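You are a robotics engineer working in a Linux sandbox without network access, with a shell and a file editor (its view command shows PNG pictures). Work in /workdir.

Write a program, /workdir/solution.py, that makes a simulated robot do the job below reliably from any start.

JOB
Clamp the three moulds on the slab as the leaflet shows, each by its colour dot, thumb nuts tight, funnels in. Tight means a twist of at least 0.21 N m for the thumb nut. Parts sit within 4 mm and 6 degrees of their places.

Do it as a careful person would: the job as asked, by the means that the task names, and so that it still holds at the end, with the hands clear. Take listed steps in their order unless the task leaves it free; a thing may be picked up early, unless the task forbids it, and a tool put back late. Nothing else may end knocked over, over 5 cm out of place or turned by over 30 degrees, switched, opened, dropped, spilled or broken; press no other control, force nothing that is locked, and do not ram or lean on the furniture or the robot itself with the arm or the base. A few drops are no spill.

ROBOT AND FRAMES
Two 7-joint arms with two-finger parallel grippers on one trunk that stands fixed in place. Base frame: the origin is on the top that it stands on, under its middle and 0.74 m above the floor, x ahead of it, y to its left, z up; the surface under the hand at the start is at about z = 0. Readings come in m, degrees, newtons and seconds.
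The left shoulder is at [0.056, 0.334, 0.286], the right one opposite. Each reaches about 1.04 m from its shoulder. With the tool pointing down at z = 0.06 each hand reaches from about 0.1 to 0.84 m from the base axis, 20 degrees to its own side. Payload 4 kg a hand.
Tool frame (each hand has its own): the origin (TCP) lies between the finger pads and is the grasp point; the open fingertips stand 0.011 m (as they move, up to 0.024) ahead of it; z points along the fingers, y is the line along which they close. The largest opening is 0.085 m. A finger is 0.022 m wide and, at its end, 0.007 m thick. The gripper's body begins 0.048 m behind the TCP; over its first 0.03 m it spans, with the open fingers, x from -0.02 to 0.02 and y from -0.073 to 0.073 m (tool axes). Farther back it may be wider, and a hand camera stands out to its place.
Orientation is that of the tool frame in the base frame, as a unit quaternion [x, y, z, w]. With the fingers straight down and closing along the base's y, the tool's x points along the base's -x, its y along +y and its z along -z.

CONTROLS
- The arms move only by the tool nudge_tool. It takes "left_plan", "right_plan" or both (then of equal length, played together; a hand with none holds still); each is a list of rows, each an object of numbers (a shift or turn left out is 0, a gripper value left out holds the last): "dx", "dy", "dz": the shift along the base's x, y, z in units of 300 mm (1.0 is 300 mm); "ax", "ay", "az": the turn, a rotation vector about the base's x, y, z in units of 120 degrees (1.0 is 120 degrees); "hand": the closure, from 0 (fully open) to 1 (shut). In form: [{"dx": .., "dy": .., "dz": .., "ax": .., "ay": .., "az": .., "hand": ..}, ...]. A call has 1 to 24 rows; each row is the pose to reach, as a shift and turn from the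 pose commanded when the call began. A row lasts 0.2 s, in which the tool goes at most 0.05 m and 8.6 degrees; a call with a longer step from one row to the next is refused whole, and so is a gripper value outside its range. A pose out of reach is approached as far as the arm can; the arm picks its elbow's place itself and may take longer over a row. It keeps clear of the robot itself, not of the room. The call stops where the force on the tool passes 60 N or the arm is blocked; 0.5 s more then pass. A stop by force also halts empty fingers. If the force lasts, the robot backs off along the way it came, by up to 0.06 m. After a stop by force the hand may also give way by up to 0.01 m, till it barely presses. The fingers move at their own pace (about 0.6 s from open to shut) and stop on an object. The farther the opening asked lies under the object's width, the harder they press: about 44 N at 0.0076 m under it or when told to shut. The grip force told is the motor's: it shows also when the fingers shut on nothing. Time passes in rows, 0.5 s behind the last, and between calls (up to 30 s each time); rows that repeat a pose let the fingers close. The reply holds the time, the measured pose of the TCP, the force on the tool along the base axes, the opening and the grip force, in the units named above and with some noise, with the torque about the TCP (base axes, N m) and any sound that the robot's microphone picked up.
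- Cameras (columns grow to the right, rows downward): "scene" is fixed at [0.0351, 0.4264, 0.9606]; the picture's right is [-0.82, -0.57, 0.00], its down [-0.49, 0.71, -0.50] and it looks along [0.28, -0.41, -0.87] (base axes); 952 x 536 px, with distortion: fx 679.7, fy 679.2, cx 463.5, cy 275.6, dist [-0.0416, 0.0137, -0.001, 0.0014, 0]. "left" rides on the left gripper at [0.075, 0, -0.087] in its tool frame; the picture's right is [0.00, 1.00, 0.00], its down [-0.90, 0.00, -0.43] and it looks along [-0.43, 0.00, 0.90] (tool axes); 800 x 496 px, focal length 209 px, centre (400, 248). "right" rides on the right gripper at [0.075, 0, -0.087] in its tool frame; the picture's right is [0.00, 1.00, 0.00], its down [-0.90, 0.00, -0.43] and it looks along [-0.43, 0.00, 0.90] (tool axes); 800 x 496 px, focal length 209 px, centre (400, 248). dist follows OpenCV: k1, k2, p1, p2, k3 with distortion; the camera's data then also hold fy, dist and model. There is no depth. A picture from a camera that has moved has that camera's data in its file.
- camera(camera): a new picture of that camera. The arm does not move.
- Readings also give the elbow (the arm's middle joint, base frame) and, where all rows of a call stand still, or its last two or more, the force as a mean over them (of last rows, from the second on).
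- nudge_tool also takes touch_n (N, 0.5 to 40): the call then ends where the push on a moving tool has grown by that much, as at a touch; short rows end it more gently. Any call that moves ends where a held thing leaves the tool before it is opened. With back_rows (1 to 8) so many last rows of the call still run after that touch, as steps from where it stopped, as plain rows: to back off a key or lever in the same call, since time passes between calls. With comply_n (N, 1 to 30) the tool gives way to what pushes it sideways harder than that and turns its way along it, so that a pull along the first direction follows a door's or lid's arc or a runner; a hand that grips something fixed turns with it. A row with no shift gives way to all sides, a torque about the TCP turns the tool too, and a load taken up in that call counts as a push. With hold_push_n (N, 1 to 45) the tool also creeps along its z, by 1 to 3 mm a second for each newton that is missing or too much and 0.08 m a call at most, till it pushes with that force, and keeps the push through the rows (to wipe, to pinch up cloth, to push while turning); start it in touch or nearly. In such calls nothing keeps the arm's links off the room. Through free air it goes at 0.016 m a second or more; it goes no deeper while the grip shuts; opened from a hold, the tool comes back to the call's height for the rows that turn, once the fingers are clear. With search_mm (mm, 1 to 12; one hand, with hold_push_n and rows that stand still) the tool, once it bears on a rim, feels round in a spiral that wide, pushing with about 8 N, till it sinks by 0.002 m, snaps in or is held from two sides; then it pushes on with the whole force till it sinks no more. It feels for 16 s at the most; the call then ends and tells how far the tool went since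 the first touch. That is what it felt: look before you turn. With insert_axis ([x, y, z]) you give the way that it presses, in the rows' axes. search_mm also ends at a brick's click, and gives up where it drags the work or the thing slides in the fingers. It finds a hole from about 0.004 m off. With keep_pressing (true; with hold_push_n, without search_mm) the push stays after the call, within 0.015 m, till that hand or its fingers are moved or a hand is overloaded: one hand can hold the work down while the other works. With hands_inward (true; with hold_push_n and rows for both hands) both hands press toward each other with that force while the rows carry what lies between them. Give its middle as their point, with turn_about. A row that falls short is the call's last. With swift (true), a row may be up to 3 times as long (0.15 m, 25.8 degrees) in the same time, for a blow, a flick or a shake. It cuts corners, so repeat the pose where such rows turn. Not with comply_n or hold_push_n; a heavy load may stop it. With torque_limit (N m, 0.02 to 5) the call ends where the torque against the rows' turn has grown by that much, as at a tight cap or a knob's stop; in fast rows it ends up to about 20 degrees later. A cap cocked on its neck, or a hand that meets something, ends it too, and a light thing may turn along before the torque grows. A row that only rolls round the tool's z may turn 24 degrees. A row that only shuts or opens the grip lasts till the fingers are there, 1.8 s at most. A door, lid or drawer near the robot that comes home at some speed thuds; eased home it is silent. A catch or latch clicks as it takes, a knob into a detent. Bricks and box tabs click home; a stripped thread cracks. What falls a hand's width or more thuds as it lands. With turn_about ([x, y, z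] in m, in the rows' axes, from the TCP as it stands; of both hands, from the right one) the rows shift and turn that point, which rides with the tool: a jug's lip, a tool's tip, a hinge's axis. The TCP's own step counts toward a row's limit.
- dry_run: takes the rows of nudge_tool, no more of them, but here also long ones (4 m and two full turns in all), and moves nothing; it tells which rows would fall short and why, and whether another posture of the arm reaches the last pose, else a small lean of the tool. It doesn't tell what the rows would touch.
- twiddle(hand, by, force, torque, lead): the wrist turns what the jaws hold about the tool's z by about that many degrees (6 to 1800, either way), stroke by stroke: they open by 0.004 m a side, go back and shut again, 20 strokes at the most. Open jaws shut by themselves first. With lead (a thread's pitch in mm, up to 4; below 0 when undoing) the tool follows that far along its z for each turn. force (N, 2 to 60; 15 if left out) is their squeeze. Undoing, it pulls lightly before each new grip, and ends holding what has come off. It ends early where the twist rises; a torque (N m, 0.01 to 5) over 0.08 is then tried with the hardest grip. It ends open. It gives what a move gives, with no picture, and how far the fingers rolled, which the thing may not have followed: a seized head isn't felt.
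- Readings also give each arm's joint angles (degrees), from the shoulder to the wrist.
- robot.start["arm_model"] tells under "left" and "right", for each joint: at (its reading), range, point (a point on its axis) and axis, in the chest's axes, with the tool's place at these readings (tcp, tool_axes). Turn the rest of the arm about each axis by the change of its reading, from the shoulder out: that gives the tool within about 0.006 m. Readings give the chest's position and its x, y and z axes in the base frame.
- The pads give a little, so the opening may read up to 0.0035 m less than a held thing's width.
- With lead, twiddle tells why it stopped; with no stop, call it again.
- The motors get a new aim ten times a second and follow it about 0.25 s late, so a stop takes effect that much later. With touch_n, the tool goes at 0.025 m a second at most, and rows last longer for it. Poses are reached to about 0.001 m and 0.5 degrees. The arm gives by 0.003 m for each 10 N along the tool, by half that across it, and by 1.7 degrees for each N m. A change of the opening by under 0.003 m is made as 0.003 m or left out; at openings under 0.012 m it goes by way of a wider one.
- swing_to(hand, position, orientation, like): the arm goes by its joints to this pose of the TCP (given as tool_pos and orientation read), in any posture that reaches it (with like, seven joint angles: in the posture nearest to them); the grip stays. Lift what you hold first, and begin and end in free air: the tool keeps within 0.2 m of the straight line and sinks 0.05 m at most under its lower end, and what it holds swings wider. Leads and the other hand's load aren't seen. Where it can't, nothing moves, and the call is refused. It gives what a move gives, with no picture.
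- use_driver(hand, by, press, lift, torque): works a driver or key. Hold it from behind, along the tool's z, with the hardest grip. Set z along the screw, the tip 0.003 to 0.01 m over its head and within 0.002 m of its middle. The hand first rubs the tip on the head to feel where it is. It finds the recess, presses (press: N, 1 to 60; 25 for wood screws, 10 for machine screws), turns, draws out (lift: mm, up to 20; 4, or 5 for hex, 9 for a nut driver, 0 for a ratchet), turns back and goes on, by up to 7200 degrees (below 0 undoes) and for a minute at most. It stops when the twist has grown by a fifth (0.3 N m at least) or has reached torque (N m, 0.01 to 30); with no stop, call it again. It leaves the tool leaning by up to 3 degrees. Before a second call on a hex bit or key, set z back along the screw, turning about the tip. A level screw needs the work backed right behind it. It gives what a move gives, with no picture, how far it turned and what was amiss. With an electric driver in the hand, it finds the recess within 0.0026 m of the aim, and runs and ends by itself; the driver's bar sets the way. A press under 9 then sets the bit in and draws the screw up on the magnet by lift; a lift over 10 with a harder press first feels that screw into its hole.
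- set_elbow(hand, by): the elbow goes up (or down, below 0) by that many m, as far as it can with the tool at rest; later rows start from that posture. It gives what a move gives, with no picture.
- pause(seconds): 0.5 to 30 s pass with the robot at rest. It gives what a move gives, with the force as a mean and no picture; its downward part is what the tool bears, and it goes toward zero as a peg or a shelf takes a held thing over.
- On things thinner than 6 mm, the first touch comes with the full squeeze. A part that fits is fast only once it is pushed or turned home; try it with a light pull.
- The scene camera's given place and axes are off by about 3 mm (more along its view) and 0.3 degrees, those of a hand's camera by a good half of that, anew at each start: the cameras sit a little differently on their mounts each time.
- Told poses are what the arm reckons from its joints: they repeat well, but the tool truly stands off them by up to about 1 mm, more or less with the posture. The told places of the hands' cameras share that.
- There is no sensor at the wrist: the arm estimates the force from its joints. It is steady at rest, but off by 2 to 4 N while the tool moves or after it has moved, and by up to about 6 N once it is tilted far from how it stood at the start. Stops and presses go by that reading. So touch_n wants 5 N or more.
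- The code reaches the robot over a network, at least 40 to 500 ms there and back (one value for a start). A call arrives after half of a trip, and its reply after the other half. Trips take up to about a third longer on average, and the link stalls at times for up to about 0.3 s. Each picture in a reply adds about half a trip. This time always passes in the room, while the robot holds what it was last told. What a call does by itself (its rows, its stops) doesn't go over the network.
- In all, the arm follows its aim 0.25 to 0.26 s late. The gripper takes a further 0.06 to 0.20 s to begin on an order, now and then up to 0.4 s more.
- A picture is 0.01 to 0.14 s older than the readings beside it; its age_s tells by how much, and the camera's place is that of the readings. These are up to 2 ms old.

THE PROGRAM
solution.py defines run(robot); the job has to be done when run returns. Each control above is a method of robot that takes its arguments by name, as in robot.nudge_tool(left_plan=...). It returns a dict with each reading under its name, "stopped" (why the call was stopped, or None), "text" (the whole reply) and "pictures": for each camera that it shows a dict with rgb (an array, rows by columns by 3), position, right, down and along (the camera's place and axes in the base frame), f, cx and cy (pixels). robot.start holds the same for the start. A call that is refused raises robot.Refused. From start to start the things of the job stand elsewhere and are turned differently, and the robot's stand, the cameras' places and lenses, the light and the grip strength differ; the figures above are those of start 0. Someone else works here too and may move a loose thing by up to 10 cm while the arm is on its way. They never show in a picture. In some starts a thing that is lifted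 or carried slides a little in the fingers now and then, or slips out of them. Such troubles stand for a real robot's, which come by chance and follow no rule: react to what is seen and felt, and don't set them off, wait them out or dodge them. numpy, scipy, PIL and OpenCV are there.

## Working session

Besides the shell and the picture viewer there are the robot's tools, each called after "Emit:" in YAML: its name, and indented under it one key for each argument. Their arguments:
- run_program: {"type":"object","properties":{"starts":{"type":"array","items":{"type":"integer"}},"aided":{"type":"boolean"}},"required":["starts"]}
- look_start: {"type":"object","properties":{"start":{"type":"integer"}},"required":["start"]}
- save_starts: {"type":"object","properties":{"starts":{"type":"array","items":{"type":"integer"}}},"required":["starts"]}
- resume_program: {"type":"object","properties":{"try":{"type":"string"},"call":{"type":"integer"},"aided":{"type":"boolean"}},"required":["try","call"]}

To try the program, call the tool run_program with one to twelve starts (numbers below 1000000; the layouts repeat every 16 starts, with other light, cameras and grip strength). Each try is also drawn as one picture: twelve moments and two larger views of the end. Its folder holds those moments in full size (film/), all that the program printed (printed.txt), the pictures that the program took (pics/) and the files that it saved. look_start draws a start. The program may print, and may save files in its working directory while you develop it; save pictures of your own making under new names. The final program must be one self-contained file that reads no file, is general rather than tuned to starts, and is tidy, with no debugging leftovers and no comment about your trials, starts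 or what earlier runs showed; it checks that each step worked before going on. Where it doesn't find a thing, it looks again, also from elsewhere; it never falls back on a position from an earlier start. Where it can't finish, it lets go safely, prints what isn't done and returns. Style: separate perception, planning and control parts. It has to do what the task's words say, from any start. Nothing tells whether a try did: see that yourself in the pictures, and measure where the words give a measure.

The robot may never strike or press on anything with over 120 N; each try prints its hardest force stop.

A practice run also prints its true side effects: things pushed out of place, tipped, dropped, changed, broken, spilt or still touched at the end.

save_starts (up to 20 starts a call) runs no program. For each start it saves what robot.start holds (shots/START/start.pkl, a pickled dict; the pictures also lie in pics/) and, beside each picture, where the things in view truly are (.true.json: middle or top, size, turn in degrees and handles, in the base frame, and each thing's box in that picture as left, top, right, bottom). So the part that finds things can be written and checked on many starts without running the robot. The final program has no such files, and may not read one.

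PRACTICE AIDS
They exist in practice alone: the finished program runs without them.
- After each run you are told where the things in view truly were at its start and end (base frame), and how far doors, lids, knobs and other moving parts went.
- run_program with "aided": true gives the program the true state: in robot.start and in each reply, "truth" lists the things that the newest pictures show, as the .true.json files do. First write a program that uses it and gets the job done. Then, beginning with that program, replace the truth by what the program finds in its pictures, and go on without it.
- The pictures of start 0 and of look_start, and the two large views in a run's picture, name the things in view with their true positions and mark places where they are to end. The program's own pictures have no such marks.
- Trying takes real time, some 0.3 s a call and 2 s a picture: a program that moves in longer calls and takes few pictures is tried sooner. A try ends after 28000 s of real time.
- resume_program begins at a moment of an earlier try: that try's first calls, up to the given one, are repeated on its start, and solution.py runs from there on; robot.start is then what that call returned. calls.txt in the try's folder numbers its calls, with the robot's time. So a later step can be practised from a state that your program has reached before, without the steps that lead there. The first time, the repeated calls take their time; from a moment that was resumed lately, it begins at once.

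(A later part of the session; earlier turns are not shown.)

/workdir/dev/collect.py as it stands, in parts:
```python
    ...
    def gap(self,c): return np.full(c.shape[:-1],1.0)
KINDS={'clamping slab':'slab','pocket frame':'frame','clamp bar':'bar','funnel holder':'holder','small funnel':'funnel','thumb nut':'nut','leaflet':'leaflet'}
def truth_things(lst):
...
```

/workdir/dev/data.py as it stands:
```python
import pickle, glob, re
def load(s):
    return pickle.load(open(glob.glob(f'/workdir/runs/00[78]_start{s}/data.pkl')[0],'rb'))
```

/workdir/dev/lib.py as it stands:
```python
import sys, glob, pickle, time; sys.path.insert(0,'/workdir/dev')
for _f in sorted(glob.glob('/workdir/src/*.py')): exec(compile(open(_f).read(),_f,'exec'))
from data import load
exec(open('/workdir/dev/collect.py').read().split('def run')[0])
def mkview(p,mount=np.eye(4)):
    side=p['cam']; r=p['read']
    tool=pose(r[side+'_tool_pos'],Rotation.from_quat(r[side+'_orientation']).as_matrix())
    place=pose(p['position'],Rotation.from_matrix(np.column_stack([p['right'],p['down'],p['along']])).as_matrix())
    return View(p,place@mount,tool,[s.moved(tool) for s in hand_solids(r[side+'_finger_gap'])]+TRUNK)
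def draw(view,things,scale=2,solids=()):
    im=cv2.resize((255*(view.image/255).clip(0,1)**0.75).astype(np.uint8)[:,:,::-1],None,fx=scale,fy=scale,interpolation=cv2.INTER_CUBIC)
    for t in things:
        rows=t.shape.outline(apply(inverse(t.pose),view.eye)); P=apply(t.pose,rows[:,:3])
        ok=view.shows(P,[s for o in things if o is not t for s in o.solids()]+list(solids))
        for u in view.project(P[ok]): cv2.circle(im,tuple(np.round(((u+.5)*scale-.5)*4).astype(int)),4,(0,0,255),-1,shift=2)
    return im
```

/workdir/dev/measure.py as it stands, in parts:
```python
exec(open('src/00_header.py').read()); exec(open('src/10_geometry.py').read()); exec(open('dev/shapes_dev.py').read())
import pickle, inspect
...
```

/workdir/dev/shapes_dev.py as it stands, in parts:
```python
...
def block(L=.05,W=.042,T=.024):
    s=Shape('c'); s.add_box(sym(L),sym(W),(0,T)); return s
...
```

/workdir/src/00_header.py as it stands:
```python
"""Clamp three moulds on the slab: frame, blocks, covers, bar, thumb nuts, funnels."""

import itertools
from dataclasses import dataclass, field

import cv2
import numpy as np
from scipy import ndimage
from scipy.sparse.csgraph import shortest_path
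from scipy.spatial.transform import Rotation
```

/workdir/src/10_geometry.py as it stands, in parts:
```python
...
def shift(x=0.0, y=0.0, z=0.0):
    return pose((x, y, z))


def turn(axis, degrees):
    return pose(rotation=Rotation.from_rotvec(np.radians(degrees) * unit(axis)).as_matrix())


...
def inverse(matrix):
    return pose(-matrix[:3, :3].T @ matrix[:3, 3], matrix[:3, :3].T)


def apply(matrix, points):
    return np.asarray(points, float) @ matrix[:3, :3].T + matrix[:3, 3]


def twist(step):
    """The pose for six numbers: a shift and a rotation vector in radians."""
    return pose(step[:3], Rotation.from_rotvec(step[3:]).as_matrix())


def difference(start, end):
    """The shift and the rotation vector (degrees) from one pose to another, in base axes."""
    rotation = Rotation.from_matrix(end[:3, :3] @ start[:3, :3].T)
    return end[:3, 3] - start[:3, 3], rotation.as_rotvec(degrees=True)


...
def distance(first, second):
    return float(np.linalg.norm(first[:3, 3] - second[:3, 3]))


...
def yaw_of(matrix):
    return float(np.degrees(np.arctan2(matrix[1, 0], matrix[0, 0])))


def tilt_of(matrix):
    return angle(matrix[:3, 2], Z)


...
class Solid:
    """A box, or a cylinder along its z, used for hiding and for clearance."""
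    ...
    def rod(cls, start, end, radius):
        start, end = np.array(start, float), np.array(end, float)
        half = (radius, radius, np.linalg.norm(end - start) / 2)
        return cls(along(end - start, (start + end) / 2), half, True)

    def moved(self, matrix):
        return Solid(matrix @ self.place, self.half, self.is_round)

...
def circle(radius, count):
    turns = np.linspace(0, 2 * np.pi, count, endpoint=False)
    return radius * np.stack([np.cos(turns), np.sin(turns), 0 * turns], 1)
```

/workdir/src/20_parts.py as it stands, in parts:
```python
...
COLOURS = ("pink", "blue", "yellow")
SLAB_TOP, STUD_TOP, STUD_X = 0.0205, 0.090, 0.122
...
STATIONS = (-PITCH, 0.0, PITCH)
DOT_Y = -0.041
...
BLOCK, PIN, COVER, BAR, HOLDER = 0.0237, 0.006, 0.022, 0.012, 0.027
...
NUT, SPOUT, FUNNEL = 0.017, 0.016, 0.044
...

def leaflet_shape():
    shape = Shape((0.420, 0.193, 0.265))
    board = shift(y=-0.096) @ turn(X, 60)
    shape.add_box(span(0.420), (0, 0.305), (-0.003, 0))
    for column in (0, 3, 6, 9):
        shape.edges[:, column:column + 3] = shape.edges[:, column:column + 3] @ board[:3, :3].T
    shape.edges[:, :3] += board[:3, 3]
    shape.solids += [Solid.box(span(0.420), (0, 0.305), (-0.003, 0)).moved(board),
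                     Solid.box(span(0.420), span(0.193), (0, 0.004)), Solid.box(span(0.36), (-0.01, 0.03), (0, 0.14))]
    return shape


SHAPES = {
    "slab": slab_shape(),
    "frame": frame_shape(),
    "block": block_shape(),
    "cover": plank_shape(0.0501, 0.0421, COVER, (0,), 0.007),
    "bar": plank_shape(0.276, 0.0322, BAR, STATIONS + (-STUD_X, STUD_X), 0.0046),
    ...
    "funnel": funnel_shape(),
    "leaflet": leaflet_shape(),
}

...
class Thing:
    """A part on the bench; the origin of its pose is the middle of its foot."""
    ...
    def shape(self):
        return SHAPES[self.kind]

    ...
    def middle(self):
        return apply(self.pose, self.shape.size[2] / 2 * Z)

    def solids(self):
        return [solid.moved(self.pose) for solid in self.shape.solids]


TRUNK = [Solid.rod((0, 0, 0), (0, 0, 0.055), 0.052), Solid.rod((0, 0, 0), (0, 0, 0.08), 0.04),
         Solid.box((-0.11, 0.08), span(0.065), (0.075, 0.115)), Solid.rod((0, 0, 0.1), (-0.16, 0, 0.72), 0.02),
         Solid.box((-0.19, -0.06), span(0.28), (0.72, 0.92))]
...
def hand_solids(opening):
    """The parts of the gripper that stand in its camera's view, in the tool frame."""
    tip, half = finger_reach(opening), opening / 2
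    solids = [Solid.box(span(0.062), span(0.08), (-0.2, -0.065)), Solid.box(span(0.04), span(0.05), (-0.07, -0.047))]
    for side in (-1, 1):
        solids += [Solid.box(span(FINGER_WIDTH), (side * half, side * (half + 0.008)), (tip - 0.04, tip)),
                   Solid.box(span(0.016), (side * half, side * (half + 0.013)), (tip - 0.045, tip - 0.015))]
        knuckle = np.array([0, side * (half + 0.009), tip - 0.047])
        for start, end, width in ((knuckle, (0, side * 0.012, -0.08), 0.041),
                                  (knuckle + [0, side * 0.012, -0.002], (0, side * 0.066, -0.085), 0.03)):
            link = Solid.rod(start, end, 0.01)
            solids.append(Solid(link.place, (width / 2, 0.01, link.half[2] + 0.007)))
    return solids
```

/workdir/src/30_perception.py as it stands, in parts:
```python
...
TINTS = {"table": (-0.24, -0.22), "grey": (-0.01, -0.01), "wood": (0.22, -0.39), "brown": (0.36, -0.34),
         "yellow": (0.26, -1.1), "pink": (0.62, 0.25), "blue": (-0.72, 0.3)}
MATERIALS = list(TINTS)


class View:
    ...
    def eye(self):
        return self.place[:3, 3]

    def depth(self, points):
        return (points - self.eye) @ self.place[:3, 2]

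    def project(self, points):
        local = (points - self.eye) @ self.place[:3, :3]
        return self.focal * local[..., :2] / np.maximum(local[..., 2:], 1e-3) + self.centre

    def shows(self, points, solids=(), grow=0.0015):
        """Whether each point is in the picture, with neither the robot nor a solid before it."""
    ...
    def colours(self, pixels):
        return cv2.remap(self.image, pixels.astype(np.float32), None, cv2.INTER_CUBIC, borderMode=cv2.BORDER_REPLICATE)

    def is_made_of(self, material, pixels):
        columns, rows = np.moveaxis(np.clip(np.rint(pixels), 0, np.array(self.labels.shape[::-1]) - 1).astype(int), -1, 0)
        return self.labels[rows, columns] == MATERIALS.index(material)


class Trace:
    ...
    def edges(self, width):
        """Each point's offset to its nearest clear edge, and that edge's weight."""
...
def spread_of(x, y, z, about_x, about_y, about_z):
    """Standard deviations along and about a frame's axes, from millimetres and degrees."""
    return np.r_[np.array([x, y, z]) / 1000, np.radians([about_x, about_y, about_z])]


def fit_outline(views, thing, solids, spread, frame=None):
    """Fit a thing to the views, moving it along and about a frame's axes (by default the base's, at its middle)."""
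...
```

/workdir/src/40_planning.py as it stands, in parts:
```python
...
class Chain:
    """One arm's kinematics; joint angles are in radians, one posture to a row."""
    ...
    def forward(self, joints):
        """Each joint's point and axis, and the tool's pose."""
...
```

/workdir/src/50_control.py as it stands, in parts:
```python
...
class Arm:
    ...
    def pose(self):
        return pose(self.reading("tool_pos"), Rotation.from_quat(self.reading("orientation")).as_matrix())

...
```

View /tmp/sheet.png

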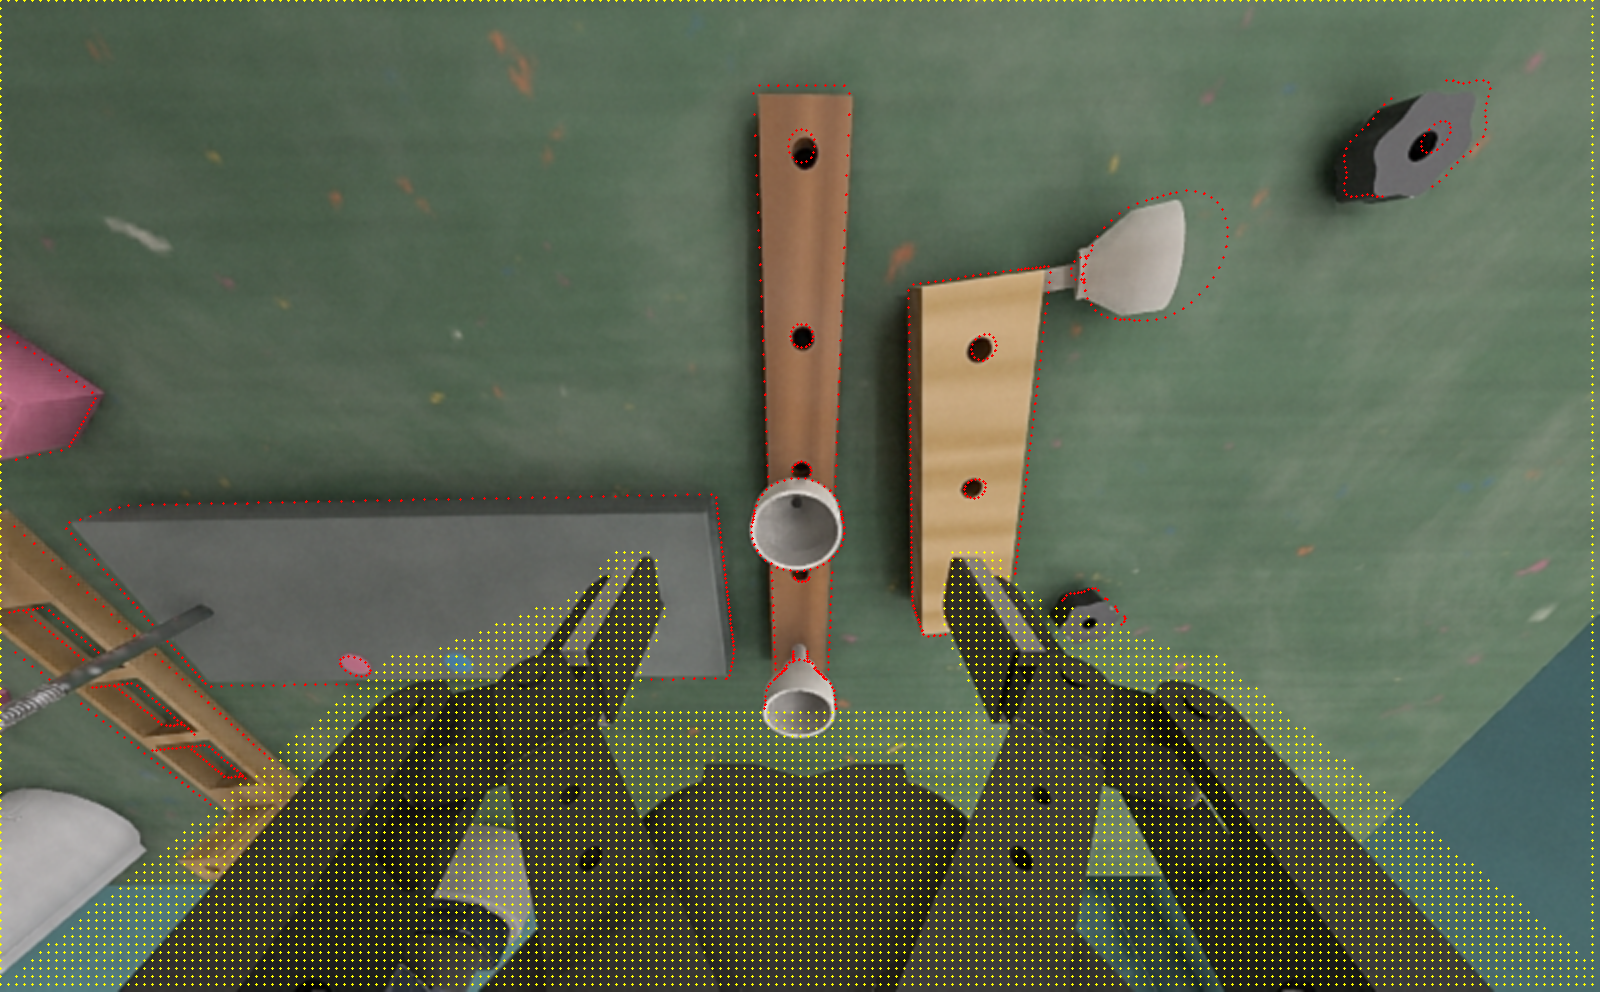

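```bash
cd /workdir; sed -i 's/Solid.box(span(0.04), span(0.05), (-0.07, -0.047))/Solid.box(span(0.026), span(0.05), (-0.07, -0.048))/' src/20_parts.py
cat > /tmp/t2.py <<'E'
exec(open('/workdir/dev/lib.py').read())
rng=np.random.default_rng(1); st={}; t0=time.time(); n=0
for s in range(160,176):
    d=load(s); th=truth_things(d['truth']); names=[t.name for t in th]
    lying={tuple(x['centre'][:2]) for x in d['truth'] if x['tilt']}
    for p in d['shots']:
        if p['tag'] in('survey','start'): continue
        v=mkview(p); c=[t for t in th if t.name==p['tag']]; t=min(c,key=lambda t:np.linalg.norm(t.middle-v.tool[:3,3]))
        if tuple(t.pose[:2,3]) in lying or (t.kind=='frame' and len(c)>1): continue
        sol=[x for o in th if o is not t for x in o.solids()]
        big=t.kind in('slab','frame','bar','holder')
        sp=spread_of(4,4,2,.2,.2,2 if big else 7)
        ref=fit_outline([v],t,sol,spread_of(2,2,2,.2,.2,1))
        for k in range(2):
            e=rng.uniform(-1.5,1.5,6)*sp*[1,1,0,0,0,1]; F=pose(t.middle)
            f=fit_outline([v],Thing(t.kind,F@twist(e)@inverse(F)@t.pose,t.colour),sol,sp); n+=1
            dp,dr=difference(ref.pose,f.pose)
            if t.kind=='funnel': dr*=0
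            st.setdefault(t.kind,[]).append((np.linalg.norm(dp[:2])*1e3,abs(dp[2])*1e3,abs(dr[2]),f.agreement,f.points,np.linalg.norm((ref.pose-t.pose)[:2,3])*1e3,f.errors[:2].max()*1e3))
            if np.linalg.norm(dp)>0.001 or abs(dr[2])>1.5 or f.agreement<0.5: print(s,t.name,(dp*1e3).round(1),dr.round(1),'%.2f %.2f'%(ref.agreement,f.agreement),f.points)
print((time.time()-t0)/n)
for k,v in st.items(): print(k,len(v),'med',np.median(v,0).round(2),'p90',np.percentile(v,90,axis=0).round(2),'minagr',np.min(v,0)[3].round(2))
E
time python3 /tmp/t2.py
```

```text
161 nut [-0.3 -0.   0.5] [-0.   0.  -1.6] 0.98 0.98 64
164 nut [-0.3  0.2 -0.7] [-0.   0.  -3.2] 0.92 0.94 64
165 frame [-0.  -0.1  0.1] [ 0. -0.  0.] 0.49 0.50 408
165 frame [-0.  -0.1  0.1] [ 0. -0.  0.] 0.49 0.50 408
165 nut [ 0.3 -0.1 -0.2] [-0.   0.  -3.6] 0.77 0.77 64
165 nut [ 0.6  0.4 -0.2] [ 0.   0.  -2.5] 0.77 0.81 64
165 nut [-1.1  0.1 -0.3] [-0.  -0.  -7.2] 0.70 0.66 64
165 nut [-1.2  0.8  0.5] [0.  0.  7.7] 0.70 0.59 64
166 nut [ 0.1 -0.2 -0.8] [-0.  -0.  -1.9] 0.92 0.92 64
170 frame [-5.9 -0.2  0. ] [-0.  0. -0.] 0.33 0.31 418
170 frame [-0.6 -0.   0. ] [-0. -0. -0.] 0.33 0.33 418
171 nut [-0.4 -0.   0.9] [0.  0.  2.9] 0.98 0.95 64
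173 nut [ 0.3  0.4 -0.6] [ 0.  -0.   2.1] 0.95 0.98 64
174 nut [0.1 0.1 0.2] [-0.  0.  2.] 0.98 0.94 64
175 yellow block [-0.5 -0.5  1.1] [-0.  -0.   0.2] 0.88 0.84 74
175 nut [-0.5  0.3 -1.5] [0. 0. 6.] 0.92 0.91 64
0.05386761210181496
cover 92 med [2.00e-02 4.00e-02 3.00e-02 1.00e+00 9.00e+01 1.74e+00 1.90e-01] p90 [6.00e-02 1.00e-01 8.00e-02 1.00e+00 9.00e+01 3.13e+00 2.40e-01] minagr 0.8
block 88 med [2.00e-02 3.00e-02 3.00e-02 1.00e+00 7.40e+01 1.42e+00 1.80e-01] p90 [5.00e-02 9.00e-02 9.00e-02 1.00e+00 7.40e+01 3.71e+00 2.30e-01] minagr 0.78
frame 30 med [0.00e+00 0.00e+00 0.00e+00 8.40e-01 4.19e+02 2.18e+00 7.00e-02] p90 [8.00e-02 2.00e-02 0.00e+00 9.10e-01 4.19e+02 6.47e+00 1.80e-01] minagr 0.31
slab 32 med [1.00e-02 1.00e-02 0.00e+00 1.00e+00 2.18e+02 1.64e+00 1.00e-01] p90 [2.00e-02 3.00e-02 1.00e-02 1.00e+00 2.18e+02 3.27e+00 1.10e-01] minagr 0.99
funnel 76 med [4.00e-02 6.00e-02 0.00e+00 9.80e-01 5.00e+01 1.75e+00 6.20e-01] p90 [ 0.13  0.23  0.    1.   73.    4.2   0.82] minagr 0.87
bar 30 med [1.00e-02 1.00e-02 0.00e+00 9.90e-01 1.80e+02 1.73e+00 9.00e-02] p90 [2.00e-02 2.00e-02 0.00e+00 1.00e+00 2.00e+02 3.79e+00 1.20e-01] minagr 0.95
nut 62 med [ 0.14  0.25  0.78  0.97 64.    1.59  0.46] p90 [ 0.36  0.52  2.45  1.   64.    3.19  0.63] minagr 0.59
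holder 30 med [1.00e-02 1.00e-02 0.00e+00 1.00e+00 1.76e+02 1.35e+00 8.00e-02] p90 [2.00e-02 5.00e-02 1.00e-02 1.00e+00 1.76e+02 2.66e+00 9.00e-02] minagr 0.93
real	0m24.188s
user	0m47.330s
sys	0m0.386s
```

```bash
cd /workdir; cat > /tmp/t3.py <<'E'
exec(open('/workdir/dev/lib.py').read())
np.set_printoptions(linewidth=200,suppress=True)
for s in range(160,168):
    d=load(s)
    for side in('left','right'):
        A=[];b=[];R=[]
        for p in d['shots']:
            if p['cam']!=side: continue
            r=p['read']; T=pose(r[side+'_tool_pos'],Rotation.from_quat(r[side+'_orientation']).as_matrix())
            C=Rotation.from_matrix(np.column_stack([p['right'],p['down'],p['along']])).as_matrix()
            A.append(np.c_[T[:3,:3],np.eye(3)][:2][:,[0,1,3,4]]); e=p['position']-T[:3,3]; b.append(e[:2]-T[:2,2]*-0.087); R.append(np.r_[np.degrees(np.arcsin(-(T[:3,:3].T@C)[0,2])),(T[:3,:3].T@e)[2]*1e3,p['f'],np.degrees((T[:3,:3].T@C)[0,0])])
        A=np.vstack(A); b=np.concatenate(b); x=np.linalg.lstsq(A,b,rcond=None)[0]
        print(s,side,(x*1e3).round(2),'res',((A@x-b).std()*1e3).round(2),np.mean(R,0).round(2),np.std(R,0).round(2))
print(r['left_orientation'],r['left_joint angles'],r['left_contact_force'])
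E
python3 /tmp/t3.py
```

```text
160 left [74.99 -0.02  0.49  0.14] res 0.27 [ 25.5  -87.65 208.7   -0.06] [0.08 0.28 0.   0.08]
160 right [75.02 -0.13 -0.44  0.42] res 0.22 [ 25.44 -86.62 208.7   -0.06] [0.05 0.26 0.   0.1 ]
161 left [75.06 -0.04 -0.29  0.59] res 0.23 [ 25.47 -87.52 208.7   -0.13] [0.12 0.24 0.   0.08]
161 right [75.34 -0.35 -0.23 -0.43] res 0.23 [ 25.55 -86.39 208.7   -0.08] [0.06 0.15 0.   0.05]
162 left [74.93  0.11  0.54 -0.55] res 0.16 [ 25.39 -87.52 208.7   -0.05] [0.06 0.19 0.   0.04]
162 right [74.98 -0.03  0.28  0.82] res 0.18 [ 25.54 -86.46 208.7   -0.06] [0.08 0.2  0.   0.05]
163 left [75.01  0.04 -0.69  0.43] res 0.21 [ 25.44 -87.75 208.7    0.02] [0.07 0.23 0.   0.05]
163 right [75.82 -0.06 -0.06 -0.93] res 0.27 [ 25.53 -85.72 208.7    0.03] [0.09 0.17 0.   0.04]
164 left [75.26 -0.15  0.23  0.57] res 0.33 [ 25.47 -87.6  208.7    0.06] [0.1  0.28 0.   0.08]
164 right [75.16  0.02 -0.23  0.24] res 0.26 [ 25.48 -86.56 208.7    0.02] [0.06 0.17 0.   0.06]
165 left [75.08 -0.06  0.5   0.38] res 0.2 [ 25.52 -87.67 208.7   -0.05] [0.06 0.21 0.   0.04]
165 right [75.13  0.19 -0.77  0.56] res 0.14 [ 25.5  -86.16 208.7   -0.1 ] [0.06 0.3  0.   0.05]
166 left [75.12 -0.07  0.12 -0.43] res 0.23 [ 25.46 -87.54 208.7    0.02] [0.09 0.2  0.   0.05]
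166 right [75.04 -0.23  0.51  0.42] res 0.12 [ 25.52 -86.38 208.7    0.03] [0.03 0.28 0.   0.06]
167 left [75.08 -0.02 -0.62 -0.24] res 0.37 [ 25.47 -87.66 208.7   -0.08] [0.12 0.43 0.   0.08]
167 right [75.35 -0.03  0.43 -0.97] res 0.09 [ 25.46 -86.39 208.7   -0.06] [0.05 0.17 0.   0.04]
[0.002, 1.0, 0.0, 0.001] [6.0, 11.9, 30.7, 90.1, -6.2, 79.6, -154.6] [3.1, 1.5, -0.9]
```

```bash
cd /workdir; cat > /tmp/t4.py <<'E'
exec(open('/workdir/dev/lib.py').read())
rows=[]
for s in (160,162,168,170):
    d=load(s); th=truth_things(d['truth']); r=[]; r2=[]
    sv=[mkview(p) for p in d['shots'] if p['tag']=='survey' and p['cam']!='scene']
    for name in ['pink block','blue block','yellow block','pink cover','blue cover','yellow cover','nut','funnel']:
        p=[p for p in d['shots'] if p['tag']==name][-1]; v=mkview(p)
        t=min([t for t in th if t.name==name],key=lambda t:np.linalg.norm(t.middle-v.tool[:3,3]))
        for v,out in ((v,r),(min([w for w in sv if w.shows(t.middle[None])[0]],key=lambda w:np.linalg.norm(w.eye-t.middle)),r2)):
            f=fit_outline([v],t,[],spread_of(2,2,2,.2,.2,1))
            g=np.stack(np.meshgrid(np.linspace(-.03,.03,200),np.linspace(.03,-.03,200)),-1); P=apply(f.pose,np.dstack([g,np.full((200,200),t.shape.size[2])]))
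            out.append((255*(v.colours(v.project(P))/255).clip(0,1)**0.75).astype(np.uint8))
    rows+=[np.hstack(r)]+([np.hstack(r2)] if s in(160,170) else [])
cv2.imwrite('/tmp/sheet.png',np.vstack(rows)[:,:,::-1])
E
python3 /tmp/t4.py
```

```text
(no output)
```

View /tmp/sheet.png

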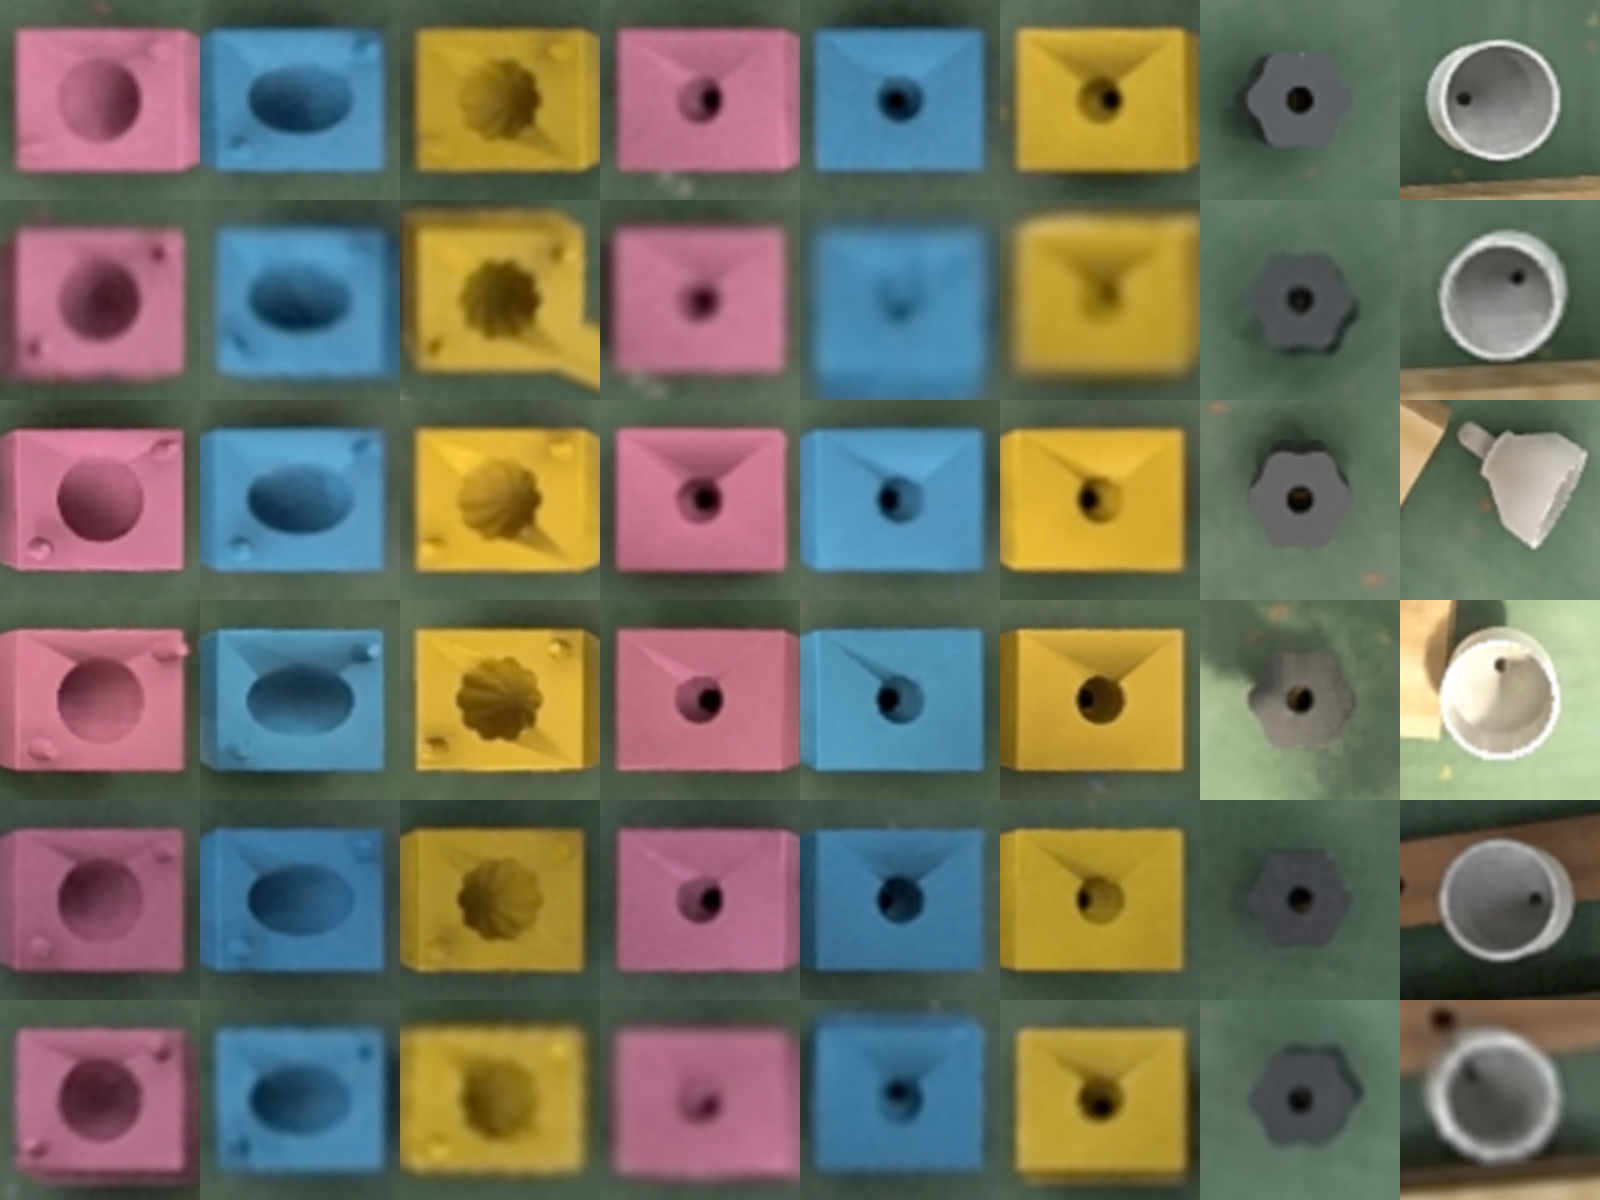

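```bash
cd /workdir; python3 - <<'E'
s=open('src/30_perception.py').read()
s=s.replace('''MATERIALS = list(TINTS)
''','''MATERIALS = list(TINTS)
UNSEEN = 255
''')
s=s.replace('''    def is_made_of(self''','''    @cached_property
    def open_labels(self):
        """The labels, with UNSEEN wherever the robot hides the table."""
        height, width = self.labels.shape
        pixels = np.stack(np.meshgrid(np.arange(1.5, width, 4), np.arange(1.5, height, 4)), -1)
        rays = np.dstack([(pixels - self.centre) / self.focal, np.ones(pixels.shape[:2])]) @ self.place[:3, :3].T
        ground = self.eye + rays * (self.eye[2] / np.maximum(-rays[..., 2:], 0.15))
        shown = self.shows(ground.reshape(-1, 3), grow=0.003).reshape(ground.shape[:2]).astype(np.uint8)
        return np.where(cv2.resize(shown, (width, height), interpolation=cv2.INTER_NEAREST), self.labels, UNSEEN)

    def labels_at(self, points, labels=None):
        labels = self.open_labels if labels is None else labels
        return cv2.remap(labels, self.project(points).astype(np.float32), None, cv2.INTER_NEAREST, borderValue=UNSEEN)

    def is_made_of(self''')
open('src/30_perception.py','w').write(s)
s=open('src/00_header.py').read()
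s=s.replace('from dataclasses import dataclass, field\n','from dataclasses import dataclass, field\nfrom functools import cached_property\n')
open('src/00_header.py','w').write(s)
s=open('src/20_parts.py').read()
a=s.index('def leaflet_shape'); b=s.index('SHAPES = {')
s=s[:a]+s[b:]
s=s.replace('    "leaflet": leaflet_shape(),\n','')
open('src/20_parts.py','w').write(s)
s=open('dev/collect.py').read().replace(",'leaflet':'leaflet'","")
open('dev/collect.py','w').write(s)
E
cat > src/35_detection.py <<'E'
# ============================================================================
# Perception: finding the parts and everything else that stands on the table
# ============================================================================

WORK_AREA = ((-0.15, 1.02), (-0.85, 0.85))
LYING_TILT = 66.7  # of a funnel that rests on its spout and its cup
CUP = 0.038  # the height of the middle of a funnel's cup
GOOD_AGREEMENT = 0.6


def grid(area, cell, height=0.0):
    xs, ys = (np.arange(low, high, cell) for low, high in area)
    return np.stack(np.broadcast_arrays(xs[:, None], ys, height), -1)


class TopView:
    """What several views agree on about an area of the table, as seen from straight above."""

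    CELL = 0.003

    def __init__(self, views, area):
        self.views, self.ground, self.layers = views, grid(area, self.CELL), {}
        self.weights = [np.linalg.norm(self.ground - view.eye, axis=2) ** -3 for view in views]

    def labels(self, heights):
        """Each view's labels at these heights over each cell."""
        for height in set(heights) - set(self.layers):
            self.layers[height] = [view.labels_at(self.ground + height * Z) for view in self.views]
        return np.stack([self.layers[height] for height in heights], 1)

    def evidence(self, material, heights, backdrops):
        """For each cell, how surely the material fills it (1 to -1) and how surely it lies bare (1 to -1)."""
        labels = self.labels(heights)
        seen = (labels != UNSEEN).all(1) * np.array(self.weights)
        filled = ((labels == MATERIALS.index(material)).all(1) * seen).sum(0) / np.maximum(seen.sum(0), 1e-6)
        bare = np.isin(labels, [MATERIALS.index(name) for name in backdrops]).any((0, 1))
        known = seen.any(0)
        return np.float32(known * (2 * filled - 1)), np.float32(known * (2 * bare * (1 - filled) - 1))

    def match(self, material, heights, solids, yaws, count, backdrops=("table",)):
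        """The best places, as poses on the table, for a section through the solids at these heights."""
        filled, bare = self.evidence(material, heights, backdrops)
        radius = max(np.linalg.norm(solid.corners()[:, :2], axis=1).max() for solid in solids) + 0.015
        cells = np.arange(-int(radius / self.CELL), int(radius / self.CELL) + 1) * self.CELL
        section = np.stack(np.broadcast_arrays(cells[:, None], cells, np.mean(heights)), -1)
        scores = []
        for yaw in yaws:
            gap = np.min([solid.moved(turn(Z, yaw)).gap(section) for solid in solids], 0)
            inside, around = np.float32(gap < 0), np.float32((gap > 0.004) & (gap < 0.013))
            scores.append(cv2.filter2D(filled, -1, 0.6 * inside / inside.sum(), borderType=cv2.BORDER_CONSTANT)
                          + cv2.filter2D(bare, -1, 0.4 * around / around.sum(), borderType=cv2.BORDER_CONSTANT))
        best, turns = np.max(scores, 0), np.argmax(scores, 0)
        peaks = np.argwhere((best == ndimage.maximum_filter(best, 9)) & (best > 0.3))
        places = []
        for peak in map(tuple, peaks[np.argsort(-best[tuple(peaks.T)])]):
            if len(places) < count and all(np.linalg.norm(self.ground[peak] - place[:3, 3]) > 0.02 for place in places):
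                places.append(pose(self.ground[peak]) @ turn(Z, yaws[turns[peak]]))
        return places


def solids_of(things, *without):
    return [solid for thing in things if thing not in without for solid in thing.solids()]


def nearest_views(views, thing, solids, count=2):
    """The views that show most of the thing, and show it largest."""
    points = apply(thing.pose, thing.shape.edges[::5, :3])
    merits = np.array([view.shows(points, solids).mean() ** 2 / np.linalg.norm(view.eye - thing.middle) for view in views])
    return [views[index] for index in np.argsort(-merits)[:count] if merits[index] > 0.5 * merits.max()]


def confirm(views, thing, things, spread):
    """Fit a guess in each of its best views alone; returns it, moved, with its mean agreement."""
    solids = [solid for other in things if distance(other.pose, thing.pose) < 0.3 for solid in other.solids()]
    fits = [fit_outline([view], thing, solids, spread) for view in nearest_views(views, thing, solids)]
    fits = [fit for fit in fits if fit.points >= 20]
    if not fits:
        return 0.0, thing
    agreement = np.average([fit.agreement for fit in fits], weights=[fit.points for fit in fits])
    return agreement, Thing(thing.kind, max(fits, key=lambda fit: fit.agreement * fit.points).pose, thing.colour)


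def brightness(views, thing, points):
    """The logarithm of the brightness at points of a thing, in its best view."""
    view = nearest_views(views, thing, ())[0]
    return np.log(view.colours(view.project(apply(thing.pose, points))[None])[0].mean(1).clip(0) + 4)


def pour_hole_score(views, thing):
    """Above zero for the narrow hole of a cover, below zero for the wide cavity of a block."""
    inner, middle, outer = (brightness(views, thing, circle(radius, 24) + thing.shape.size[2] * Z).mean()
                            for radius in (0.003, 0.0095, 0.0175))
    return (middle - inner) - 2 * (outer - middle)


def support_under(point, things):
    """The height at which a funnel standing at this point would have its foot."""
    for thing in things:
        x, y = apply(inverse(thing.pose), point)[:2]
        if thing.kind in ("bar", "holder") and (np.abs([x, y]) < thing.shape.size[:2] / 2 + 0.003).all():
            in_hole = thing.kind == "holder" and min(np.hypot(x - station, y) for station in STATIONS) < 0.008
            return thing.pose[2, 3] + thing.shape.size[2] - in_hole * SPOUT
    return 0.0


def lying_funnel(cup, yaw, tilt=LYING_TILT):
    return pose(cup) @ turn(Z, yaw) @ turn(Y, tilt) @ shift(z=-CUP)


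class Finder:
    """Finds the parts that are still missing in some views of an area."""

    def __init__(self, views, area, known):
        self.views, self.top, self.things = views, TopView(views, area), list(known)

    def find(self, wanted):
        """The things found for a list of kinds and colours."""
        known = len(self.things)
        for kind, heights, step in (("slab", (0.003, 0.018), 4), ("bar", (0.006,), 3),
                                    ("holder", (0.003, 0.024), 5), ("frame", (0.007,), 3)):
            if (kind, "") in wanted:
                self.find_long(kind, heights, step)
        for colour in COLOURS:
            self.find_mould_halves(colour, [kind for kind in ("block", "cover") if (kind, colour) in wanted])
        self.find_greys([kind for kind, _ in wanted if kind in ("nut", "funnel")])
        return self.things[known:]

    def is_taken(self, guess):
        """Whether a thing of the same material is already known to be there."""
        return any(solid.gap(guess.middle) < 0.008 for thing in self.things if thing.material == guess.material
                   for solid in thing.solids())

    def ranked(self, guesses, spread):
        results = [confirm(self.views, guess, self.things, spread) for guess in guesses if not self.is_taken(guess)]
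        return sorted((result for result in results if result[0] > GOOD_AGREEMENT - 0.1), key=lambda result: -result[0])

    def find_long(self, kind, heights, step):
        places = self.top.match(Thing(kind, np.eye(4)).material, heights, SHAPES[kind].solids, range(0, 180, step), 3)
        flips = (0, 180) if kind == "slab" else (0,)
        guesses = [Thing(kind, place @ turn(Z, flip)) for place in places for flip in flips]
        self.things += [thing for _, thing in self.ranked(guesses, spread_of(5, 5, 1, 0.2, 0.2, 2))[:1]]

    def find_mould_halves(self, colour, kinds):
        if not kinds:
            return
        places = self.top.match(colour, (0.003, 0.02), SHAPES["cover"].solids, range(0, 180, 15), 4)
        halves = []
        for place in places:
            guesses = [Thing("block", place @ turn(Z, yaw), colour) for yaw in (0, 90)]
            halves += self.ranked(guesses, spread_of(3, 3, 1, 0.2, 0.2, 8))[:1]
        halves = [thing for _, thing in sorted(halves, key=lambda half: -half[0])[:len(kinds)]]
        scores = [pour_hole_score(self.views, thing) for thing in halves]
        for thing, score in zip(halves, scores):
            thing.kind = "cover" if score > (np.mean(scores) if len(halves) == 2 else 0) else "block"
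            if thing.kind in kinds:
                self.things.append(thing)

    def find_greys(self, kinds):
        """Nuts and funnels; a funnel may stand, sit in the holder or lie on its side."""
        if not kinds:
            return
        disc, backdrops = [Solid.rod((0, 0, 0), (0, 0, 0.1), 0.014)], ("table", "wood", "brown")
        low, high, higher = (self.top.match("grey", heights, disc, (0,), len(kinds) + 4, backdrops)
                             for heights in ((0.01, 0.017), (0.032, 0.043), (0.044, 0.055)))
        results = []
        if "nut" in kinds:
            guesses = [Thing("nut", place @ turn(Z, yaw)) for place in low for yaw in (0, 30)]
            results += self.ranked(guesses, spread_of(3, 3, 1, 0.2, 0.2, 10))
        if "funnel" in kinds:
            guesses = [Thing("funnel", shift(z=support_under(place[:3, 3], self.things)) @ place) for place in high + higher]
            results += self.ranked(guesses, spread_of(4, 4, 1, 0.2, 0.2, 0.2))
            guesses = [guess for place in low + high for guess in self.lying_guesses(place)]
            results += [(agreement - 0.05, thing) for agreement, thing in self.ranked(guesses, spread_of(4, 4, 2, 3, 3, 12))]
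        kinds = list(kinds)
        for _, thing in sorted(results, key=lambda result: -result[0]):
            if thing.kind in kinds and not self.is_taken(thing) and self.has_its_shade(thing):
                kinds.remove(thing.kind)
                self.things.append(thing)

    def lying_guesses(self, place):
        """The two likeliest ways for a funnel to lie at a place."""
        body = np.array([(0, y * radius, z) for z, radius in ((0.003, 0), (0.008, 0), (0.013, 0), (0.02, 0.008),
                                                              (0.03, 0.014), (0.04, 0.016)) for y in (-1, 0, 1)])
        guesses = []
        for yaw, back in itertools.product(range(0, 360, 15), (0.003, 0.008)):
            cup = apply(place @ turn(Z, yaw), (back, 0, 0.019 + min(support_under(place[:3, 3], self.things), BAR)))
            guess = lying_funnel(cup, yaw)
            labels = np.array([view.labels_at(apply(guess, body)[None]) for view in self.views])
            guesses.append(((labels == MATERIALS.index("grey")).sum() / max((labels != UNSEEN).sum(), 1), yaw, guess))
        guesses.sort(key=lambda guess: -guess[0])
        others = [guess for guess in guesses if abs((guess[1] - guesses[0][1] + 180) % 360 - 180) > 40]
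        return [Thing("funnel", guess[2]) for guess in (guesses[0], others[0]) if guess[0] > 0.6]

    def has_its_shade(self, thing):
        """A nut is nearly black in places, and a funnel is partly lighter than the table."""
        level = np.log(nearest_views(self.views, thing, ())[0].table_level)
        if thing.kind == "nut":
            return brightness(self.views, thing, np.vstack([circle(0.002, 6) + NUT * Z, circle(0.013, 24) + 0.009 * Z])).min() < level - 0.4
        return np.percentile(brightness(self.views, thing, circle(0.017, 40) + (FUNNEL - 0.001) * Z), 80) > level + 0.05


def read_dots(views, slab):
    """The colours of the slab's dots along its x, or None if they do not show as three different ones."""
    colours = []
    for station in STATIONS:
        points = apply(slab.pose, circle(0.003, 8) + (station, DOT_Y, SLAB_TOP))
        labels = np.array([view.labels_at(points[None]) for view in views])
        votes = [(labels == MATERIALS.index(colour)).sum() for colour in COLOURS]
        colours.append(COLOURS[np.argmax(votes)] if max(votes) > 3 else None)
    return colours if set(colours) == set(COLOURS) else None


class Clutter:
    """Whatever else stands on the table: the space over covered ground that no view has seen through."""

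    CELL, LEVELS = 0.01, np.arange(0, 0.41, 0.01)
    TALLEST = 0.28

    def __init__(self, views, things):
        ground = grid(WORK_AREA, self.CELL)
        covered, empty = np.zeros(ground.shape[:2], bool), np.zeros(ground.shape[:2] + self.LEVELS.shape, bool)
        for view in views:
            labels = self.unexplained(view, things)
            covered |= view.labels_at(ground, labels) == 1
            for index in np.flatnonzero(self.LEVELS < view.eye[2] - 0.05):
                empty[..., index] |= view.labels_at(ground + self.LEVELS[index] * Z, labels) == 0
        table = np.zeros(covered.shape, np.uint8)
        bare = ndimage.binary_opening(empty[..., 0], np.ones((6, 6)))
        if bare.any():
            cv2.fillConvexPoly(table, cv2.convexHull(np.argwhere(bare)[:, ::-1].astype(np.int32)), 1)
        self.bare = empty[..., 0]
        covered = ndimage.binary_opening(covered & ~self.bare & (table > 0), np.ones((3, 3)))
        heights = np.where(~empty & (self.LEVELS <= self.TALLEST), self.LEVELS, 0).max(2)
        self.heights = np.where(covered, heights, -1.0)
        self.ground = ground
        self.measure()

    @staticmethod
    def unexplained(view, things):
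        """A picture of 0 for the table, 1 for anything unknown and UNSEEN for the robot and the parts."""
        other = cv2.morphologyEx(np.uint8(view.labels != MATERIALS.index("table")), cv2.MORPH_OPEN, np.ones((4, 4)))
        known = np.uint8(view.open_labels == UNSEEN)
        for solid in solids_of(things):
            corners = Solid(solid.place, solid.half + 0.006, solid.is_round).corners()
            if view.depth(corners).min() > 0.02:
                cv2.fillConvexPoly(known, cv2.convexHull(view.project(corners).astype(np.int32)), 1)
        return np.where(known > 0, np.uint8(UNSEEN), other)

    def measure(self):
        filled = self.LEVELS <= self.heights[..., None]
        self.gaps = ndimage.distance_transform_edt(~filled) * self.CELL - 0.008 if filled.any() else np.ones(filled.shape)

    def cells(self, points):
        return np.moveaxis((points - self.ground[0, 0]) / self.CELL, -1, 0)

    def gap(self, points):
        return ndimage.map_coordinates(self.gaps, self.cells(points), order=1, mode="nearest")


E
cat >> dev/lib.py <<'E'
WANTED=[(k,'') for k in('slab','frame','bar','holder','nut','nut','funnel','funnel','funnel')]+[(k,c) for k in('block','cover') for c in COLOURS]
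def mkviews(d,sel):
    ch={s:Chain(d['model'][s],np.array(d['chest'])) for s in('left','right')}; out=[]
    for p in d['shots']:
        if p['cam']=='scene' or not sel(p): continue
        v=mkview(p); v.blockers=v.blockers[:-5]+[Solid(s.place,s.half+0.006,s.is_round) for s in TRUNK]
        for s,c in ch.items():
            pts,_,tool=c.forward(np.radians(p['read'][s+'_joint angles'])[None]); pts=pts[0]
            v.blockers+=[Solid.rod(c.shoulder*[1,1,0],c.shoulder+0.06*Z,0.058),Solid.rod(pts[1],pts[3],0.065),Solid.rod(pts[3],pts[5],0.06)]
            if s!=p['cam']: v.blockers.append(Solid.rod(pts[5],apply(tool[0],0.03*Z),0.1))
        out.append(v)
    return out
E
cat > /tmp/t5.py <<'E'
exec(open('/workdir/dev/lib.py').read())
ims=[]
for s in map(int,sys.argv[1:]):
    d=load(s); t0=time.time(); vs=mkviews(d,lambda p:p['tag']=='survey')
    found=Finder(vs,WORK_AREA,[]).find(WANTED); t1=time.time(); cl=Clutter(vs,found)
    th=truth_things(d['truth']); tl={tuple(x['centre'][:2]):x['tilt'] for x in d['truth']}
    msg=[]; used=set()
    for t in th:
        c=[f for f in found if f.name==t.name]
        f=min(c,key=lambda f:np.linalg.norm((f.middle-t.middle)[:2])) if c else None
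        e=np.linalg.norm((f.middle-t.middle)[:2])*1e3 if c else 999; tilt=tl[tuple(t.pose[:2,3])]
        per={'slab':360,'nut':60}.get(t.kind,180); dy=0 if t.kind=='funnel' or not c else (yaw_of(f.pose)-yaw_of(t.pose)+per/2)%per-per/2
        if e>6 or abs(dy)>(12 if t.kind=='nut' else 4) or abs(tilt_of(f.pose)-tilt)>10 or (not tilt and abs(f.pose[2,3]-t.pose[2,3])>.004): msg.append('%s@%s e%.0f dy%.0f tilt %d/%d z%.0f/%.0f'%(t.name,t.pose[:2,3],e,dy,tilt_of(f.pose) if c else -1,tilt,f.pose[2,3]*1e3 if c else -1,t.pose[2,3]*1e3))
    slab=[f for f in found if f.kind=='slab']
    print(s,len(found),'%.1fs %.1fs'%(t1-t0,time.time()-t1),read_dots(vs,slab[0]) if slab else None,msg,flush=True)
    im=cv2.applyColorMap((cl.heights.clip(0)*900).astype(np.uint8),cv2.COLORMAP_JET); im[cl.heights<0]=0; im[cl.bare]=(40,90,40)
    for t in th: im[tuple(np.rint(cl.cells(t.middle)[:2]).astype(int))]=255
    ims.append(cv2.resize(im[::-1,::-1],None,fx=2.3,fy=2.3,interpolation=cv2.INTER_NEAREST))
while len(ims)%4: ims.append(ims[0]*0)
cv2.imwrite(f'/tmp/sheet{sys.argv[1]}.png',np.vstack([np.hstack(ims[i:i+4]) for i in range(0,len(ims),4)]))
E
export OMP_NUM_THREADS=1 OPENBLAS_NUM_THREADS=1; (python3 /tmp/t5.py $(seq 160 167) > /tmp/a.txt 2>&1 &  python3 /tmp/t5.py $(seq 168 175) > /tmp/b.txt 2>&1; wait); cat /tmp/a.txt /tmp/b.txt; python3 -c "
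import cv2,numpy as np
cv2.imwrite('/tmp/sheet.png',np.vstack([cv2.imread('/tmp/sheet160.png'),cv2.imread('/tmp/sheet168.png')]))"
```

```text
160 15 11.8s 0.2s ['pink', 'blue', 'yellow'] []
161 15 11.5s 0.3s ['pink', 'blue', 'yellow'] ['funnel@[ 0.316 -0.032] e1 dy0 tilt 67/78 z5/0']
162 15 11.6s 0.3s ['pink', 'blue', 'yellow'] []
163 15 11.2s 0.2s ['pink', 'blue', 'yellow'] []
164 15 11.4s 0.2s ['pink', 'blue', 'yellow'] ['bar@[ 0.389 -0.34 ] e6 dy0 tilt 0/0 z1/0', 'nut@[ 0.175 -0.218] e4 dy15 tilt 0/0 z-0/0']
165 15 10.8s 0.3s ['pink', 'blue', 'yellow'] []
166 15 12.5s 0.3s ['pink', 'blue', 'yellow'] []
167 15 13.2s 0.3s ['pink', 'blue', 'yellow'] ['funnel@[ 0.185 -0.226] e134 dy0 tilt 65/66 z17/0']
168 15 12.2s 0.3s ['pink', 'blue', 'yellow'] []
169 15 11.4s 0.3s ['pink', 'blue', 'yellow'] []
170 15 11.0s 0.3s ['pink', 'blue', 'yellow'] []
171 15 12.1s 0.2s ['pink', 'blue', 'yellow'] ['funnel@[0.088 0.118] e138 dy0 tilt 66/66 z5/0', 'funnel@[ 0.086 -0.023] e2 dy0 tilt 0/66 z0/0']
172 15 11.3s 0.2s ['pink', 'blue', 'yellow'] []
173 15 11.4s 0.3s ['pink', 'blue', 'yellow'] []
174 15 11.7s 0.3s ['pink', 'blue', 'yellow'] []
175 15 12.1s 0.2s ['pink', 'blue', 'yellow'] ['slab@[ 0.281 -0.114] e2 dy0 tilt 0/0 z4/0']
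```

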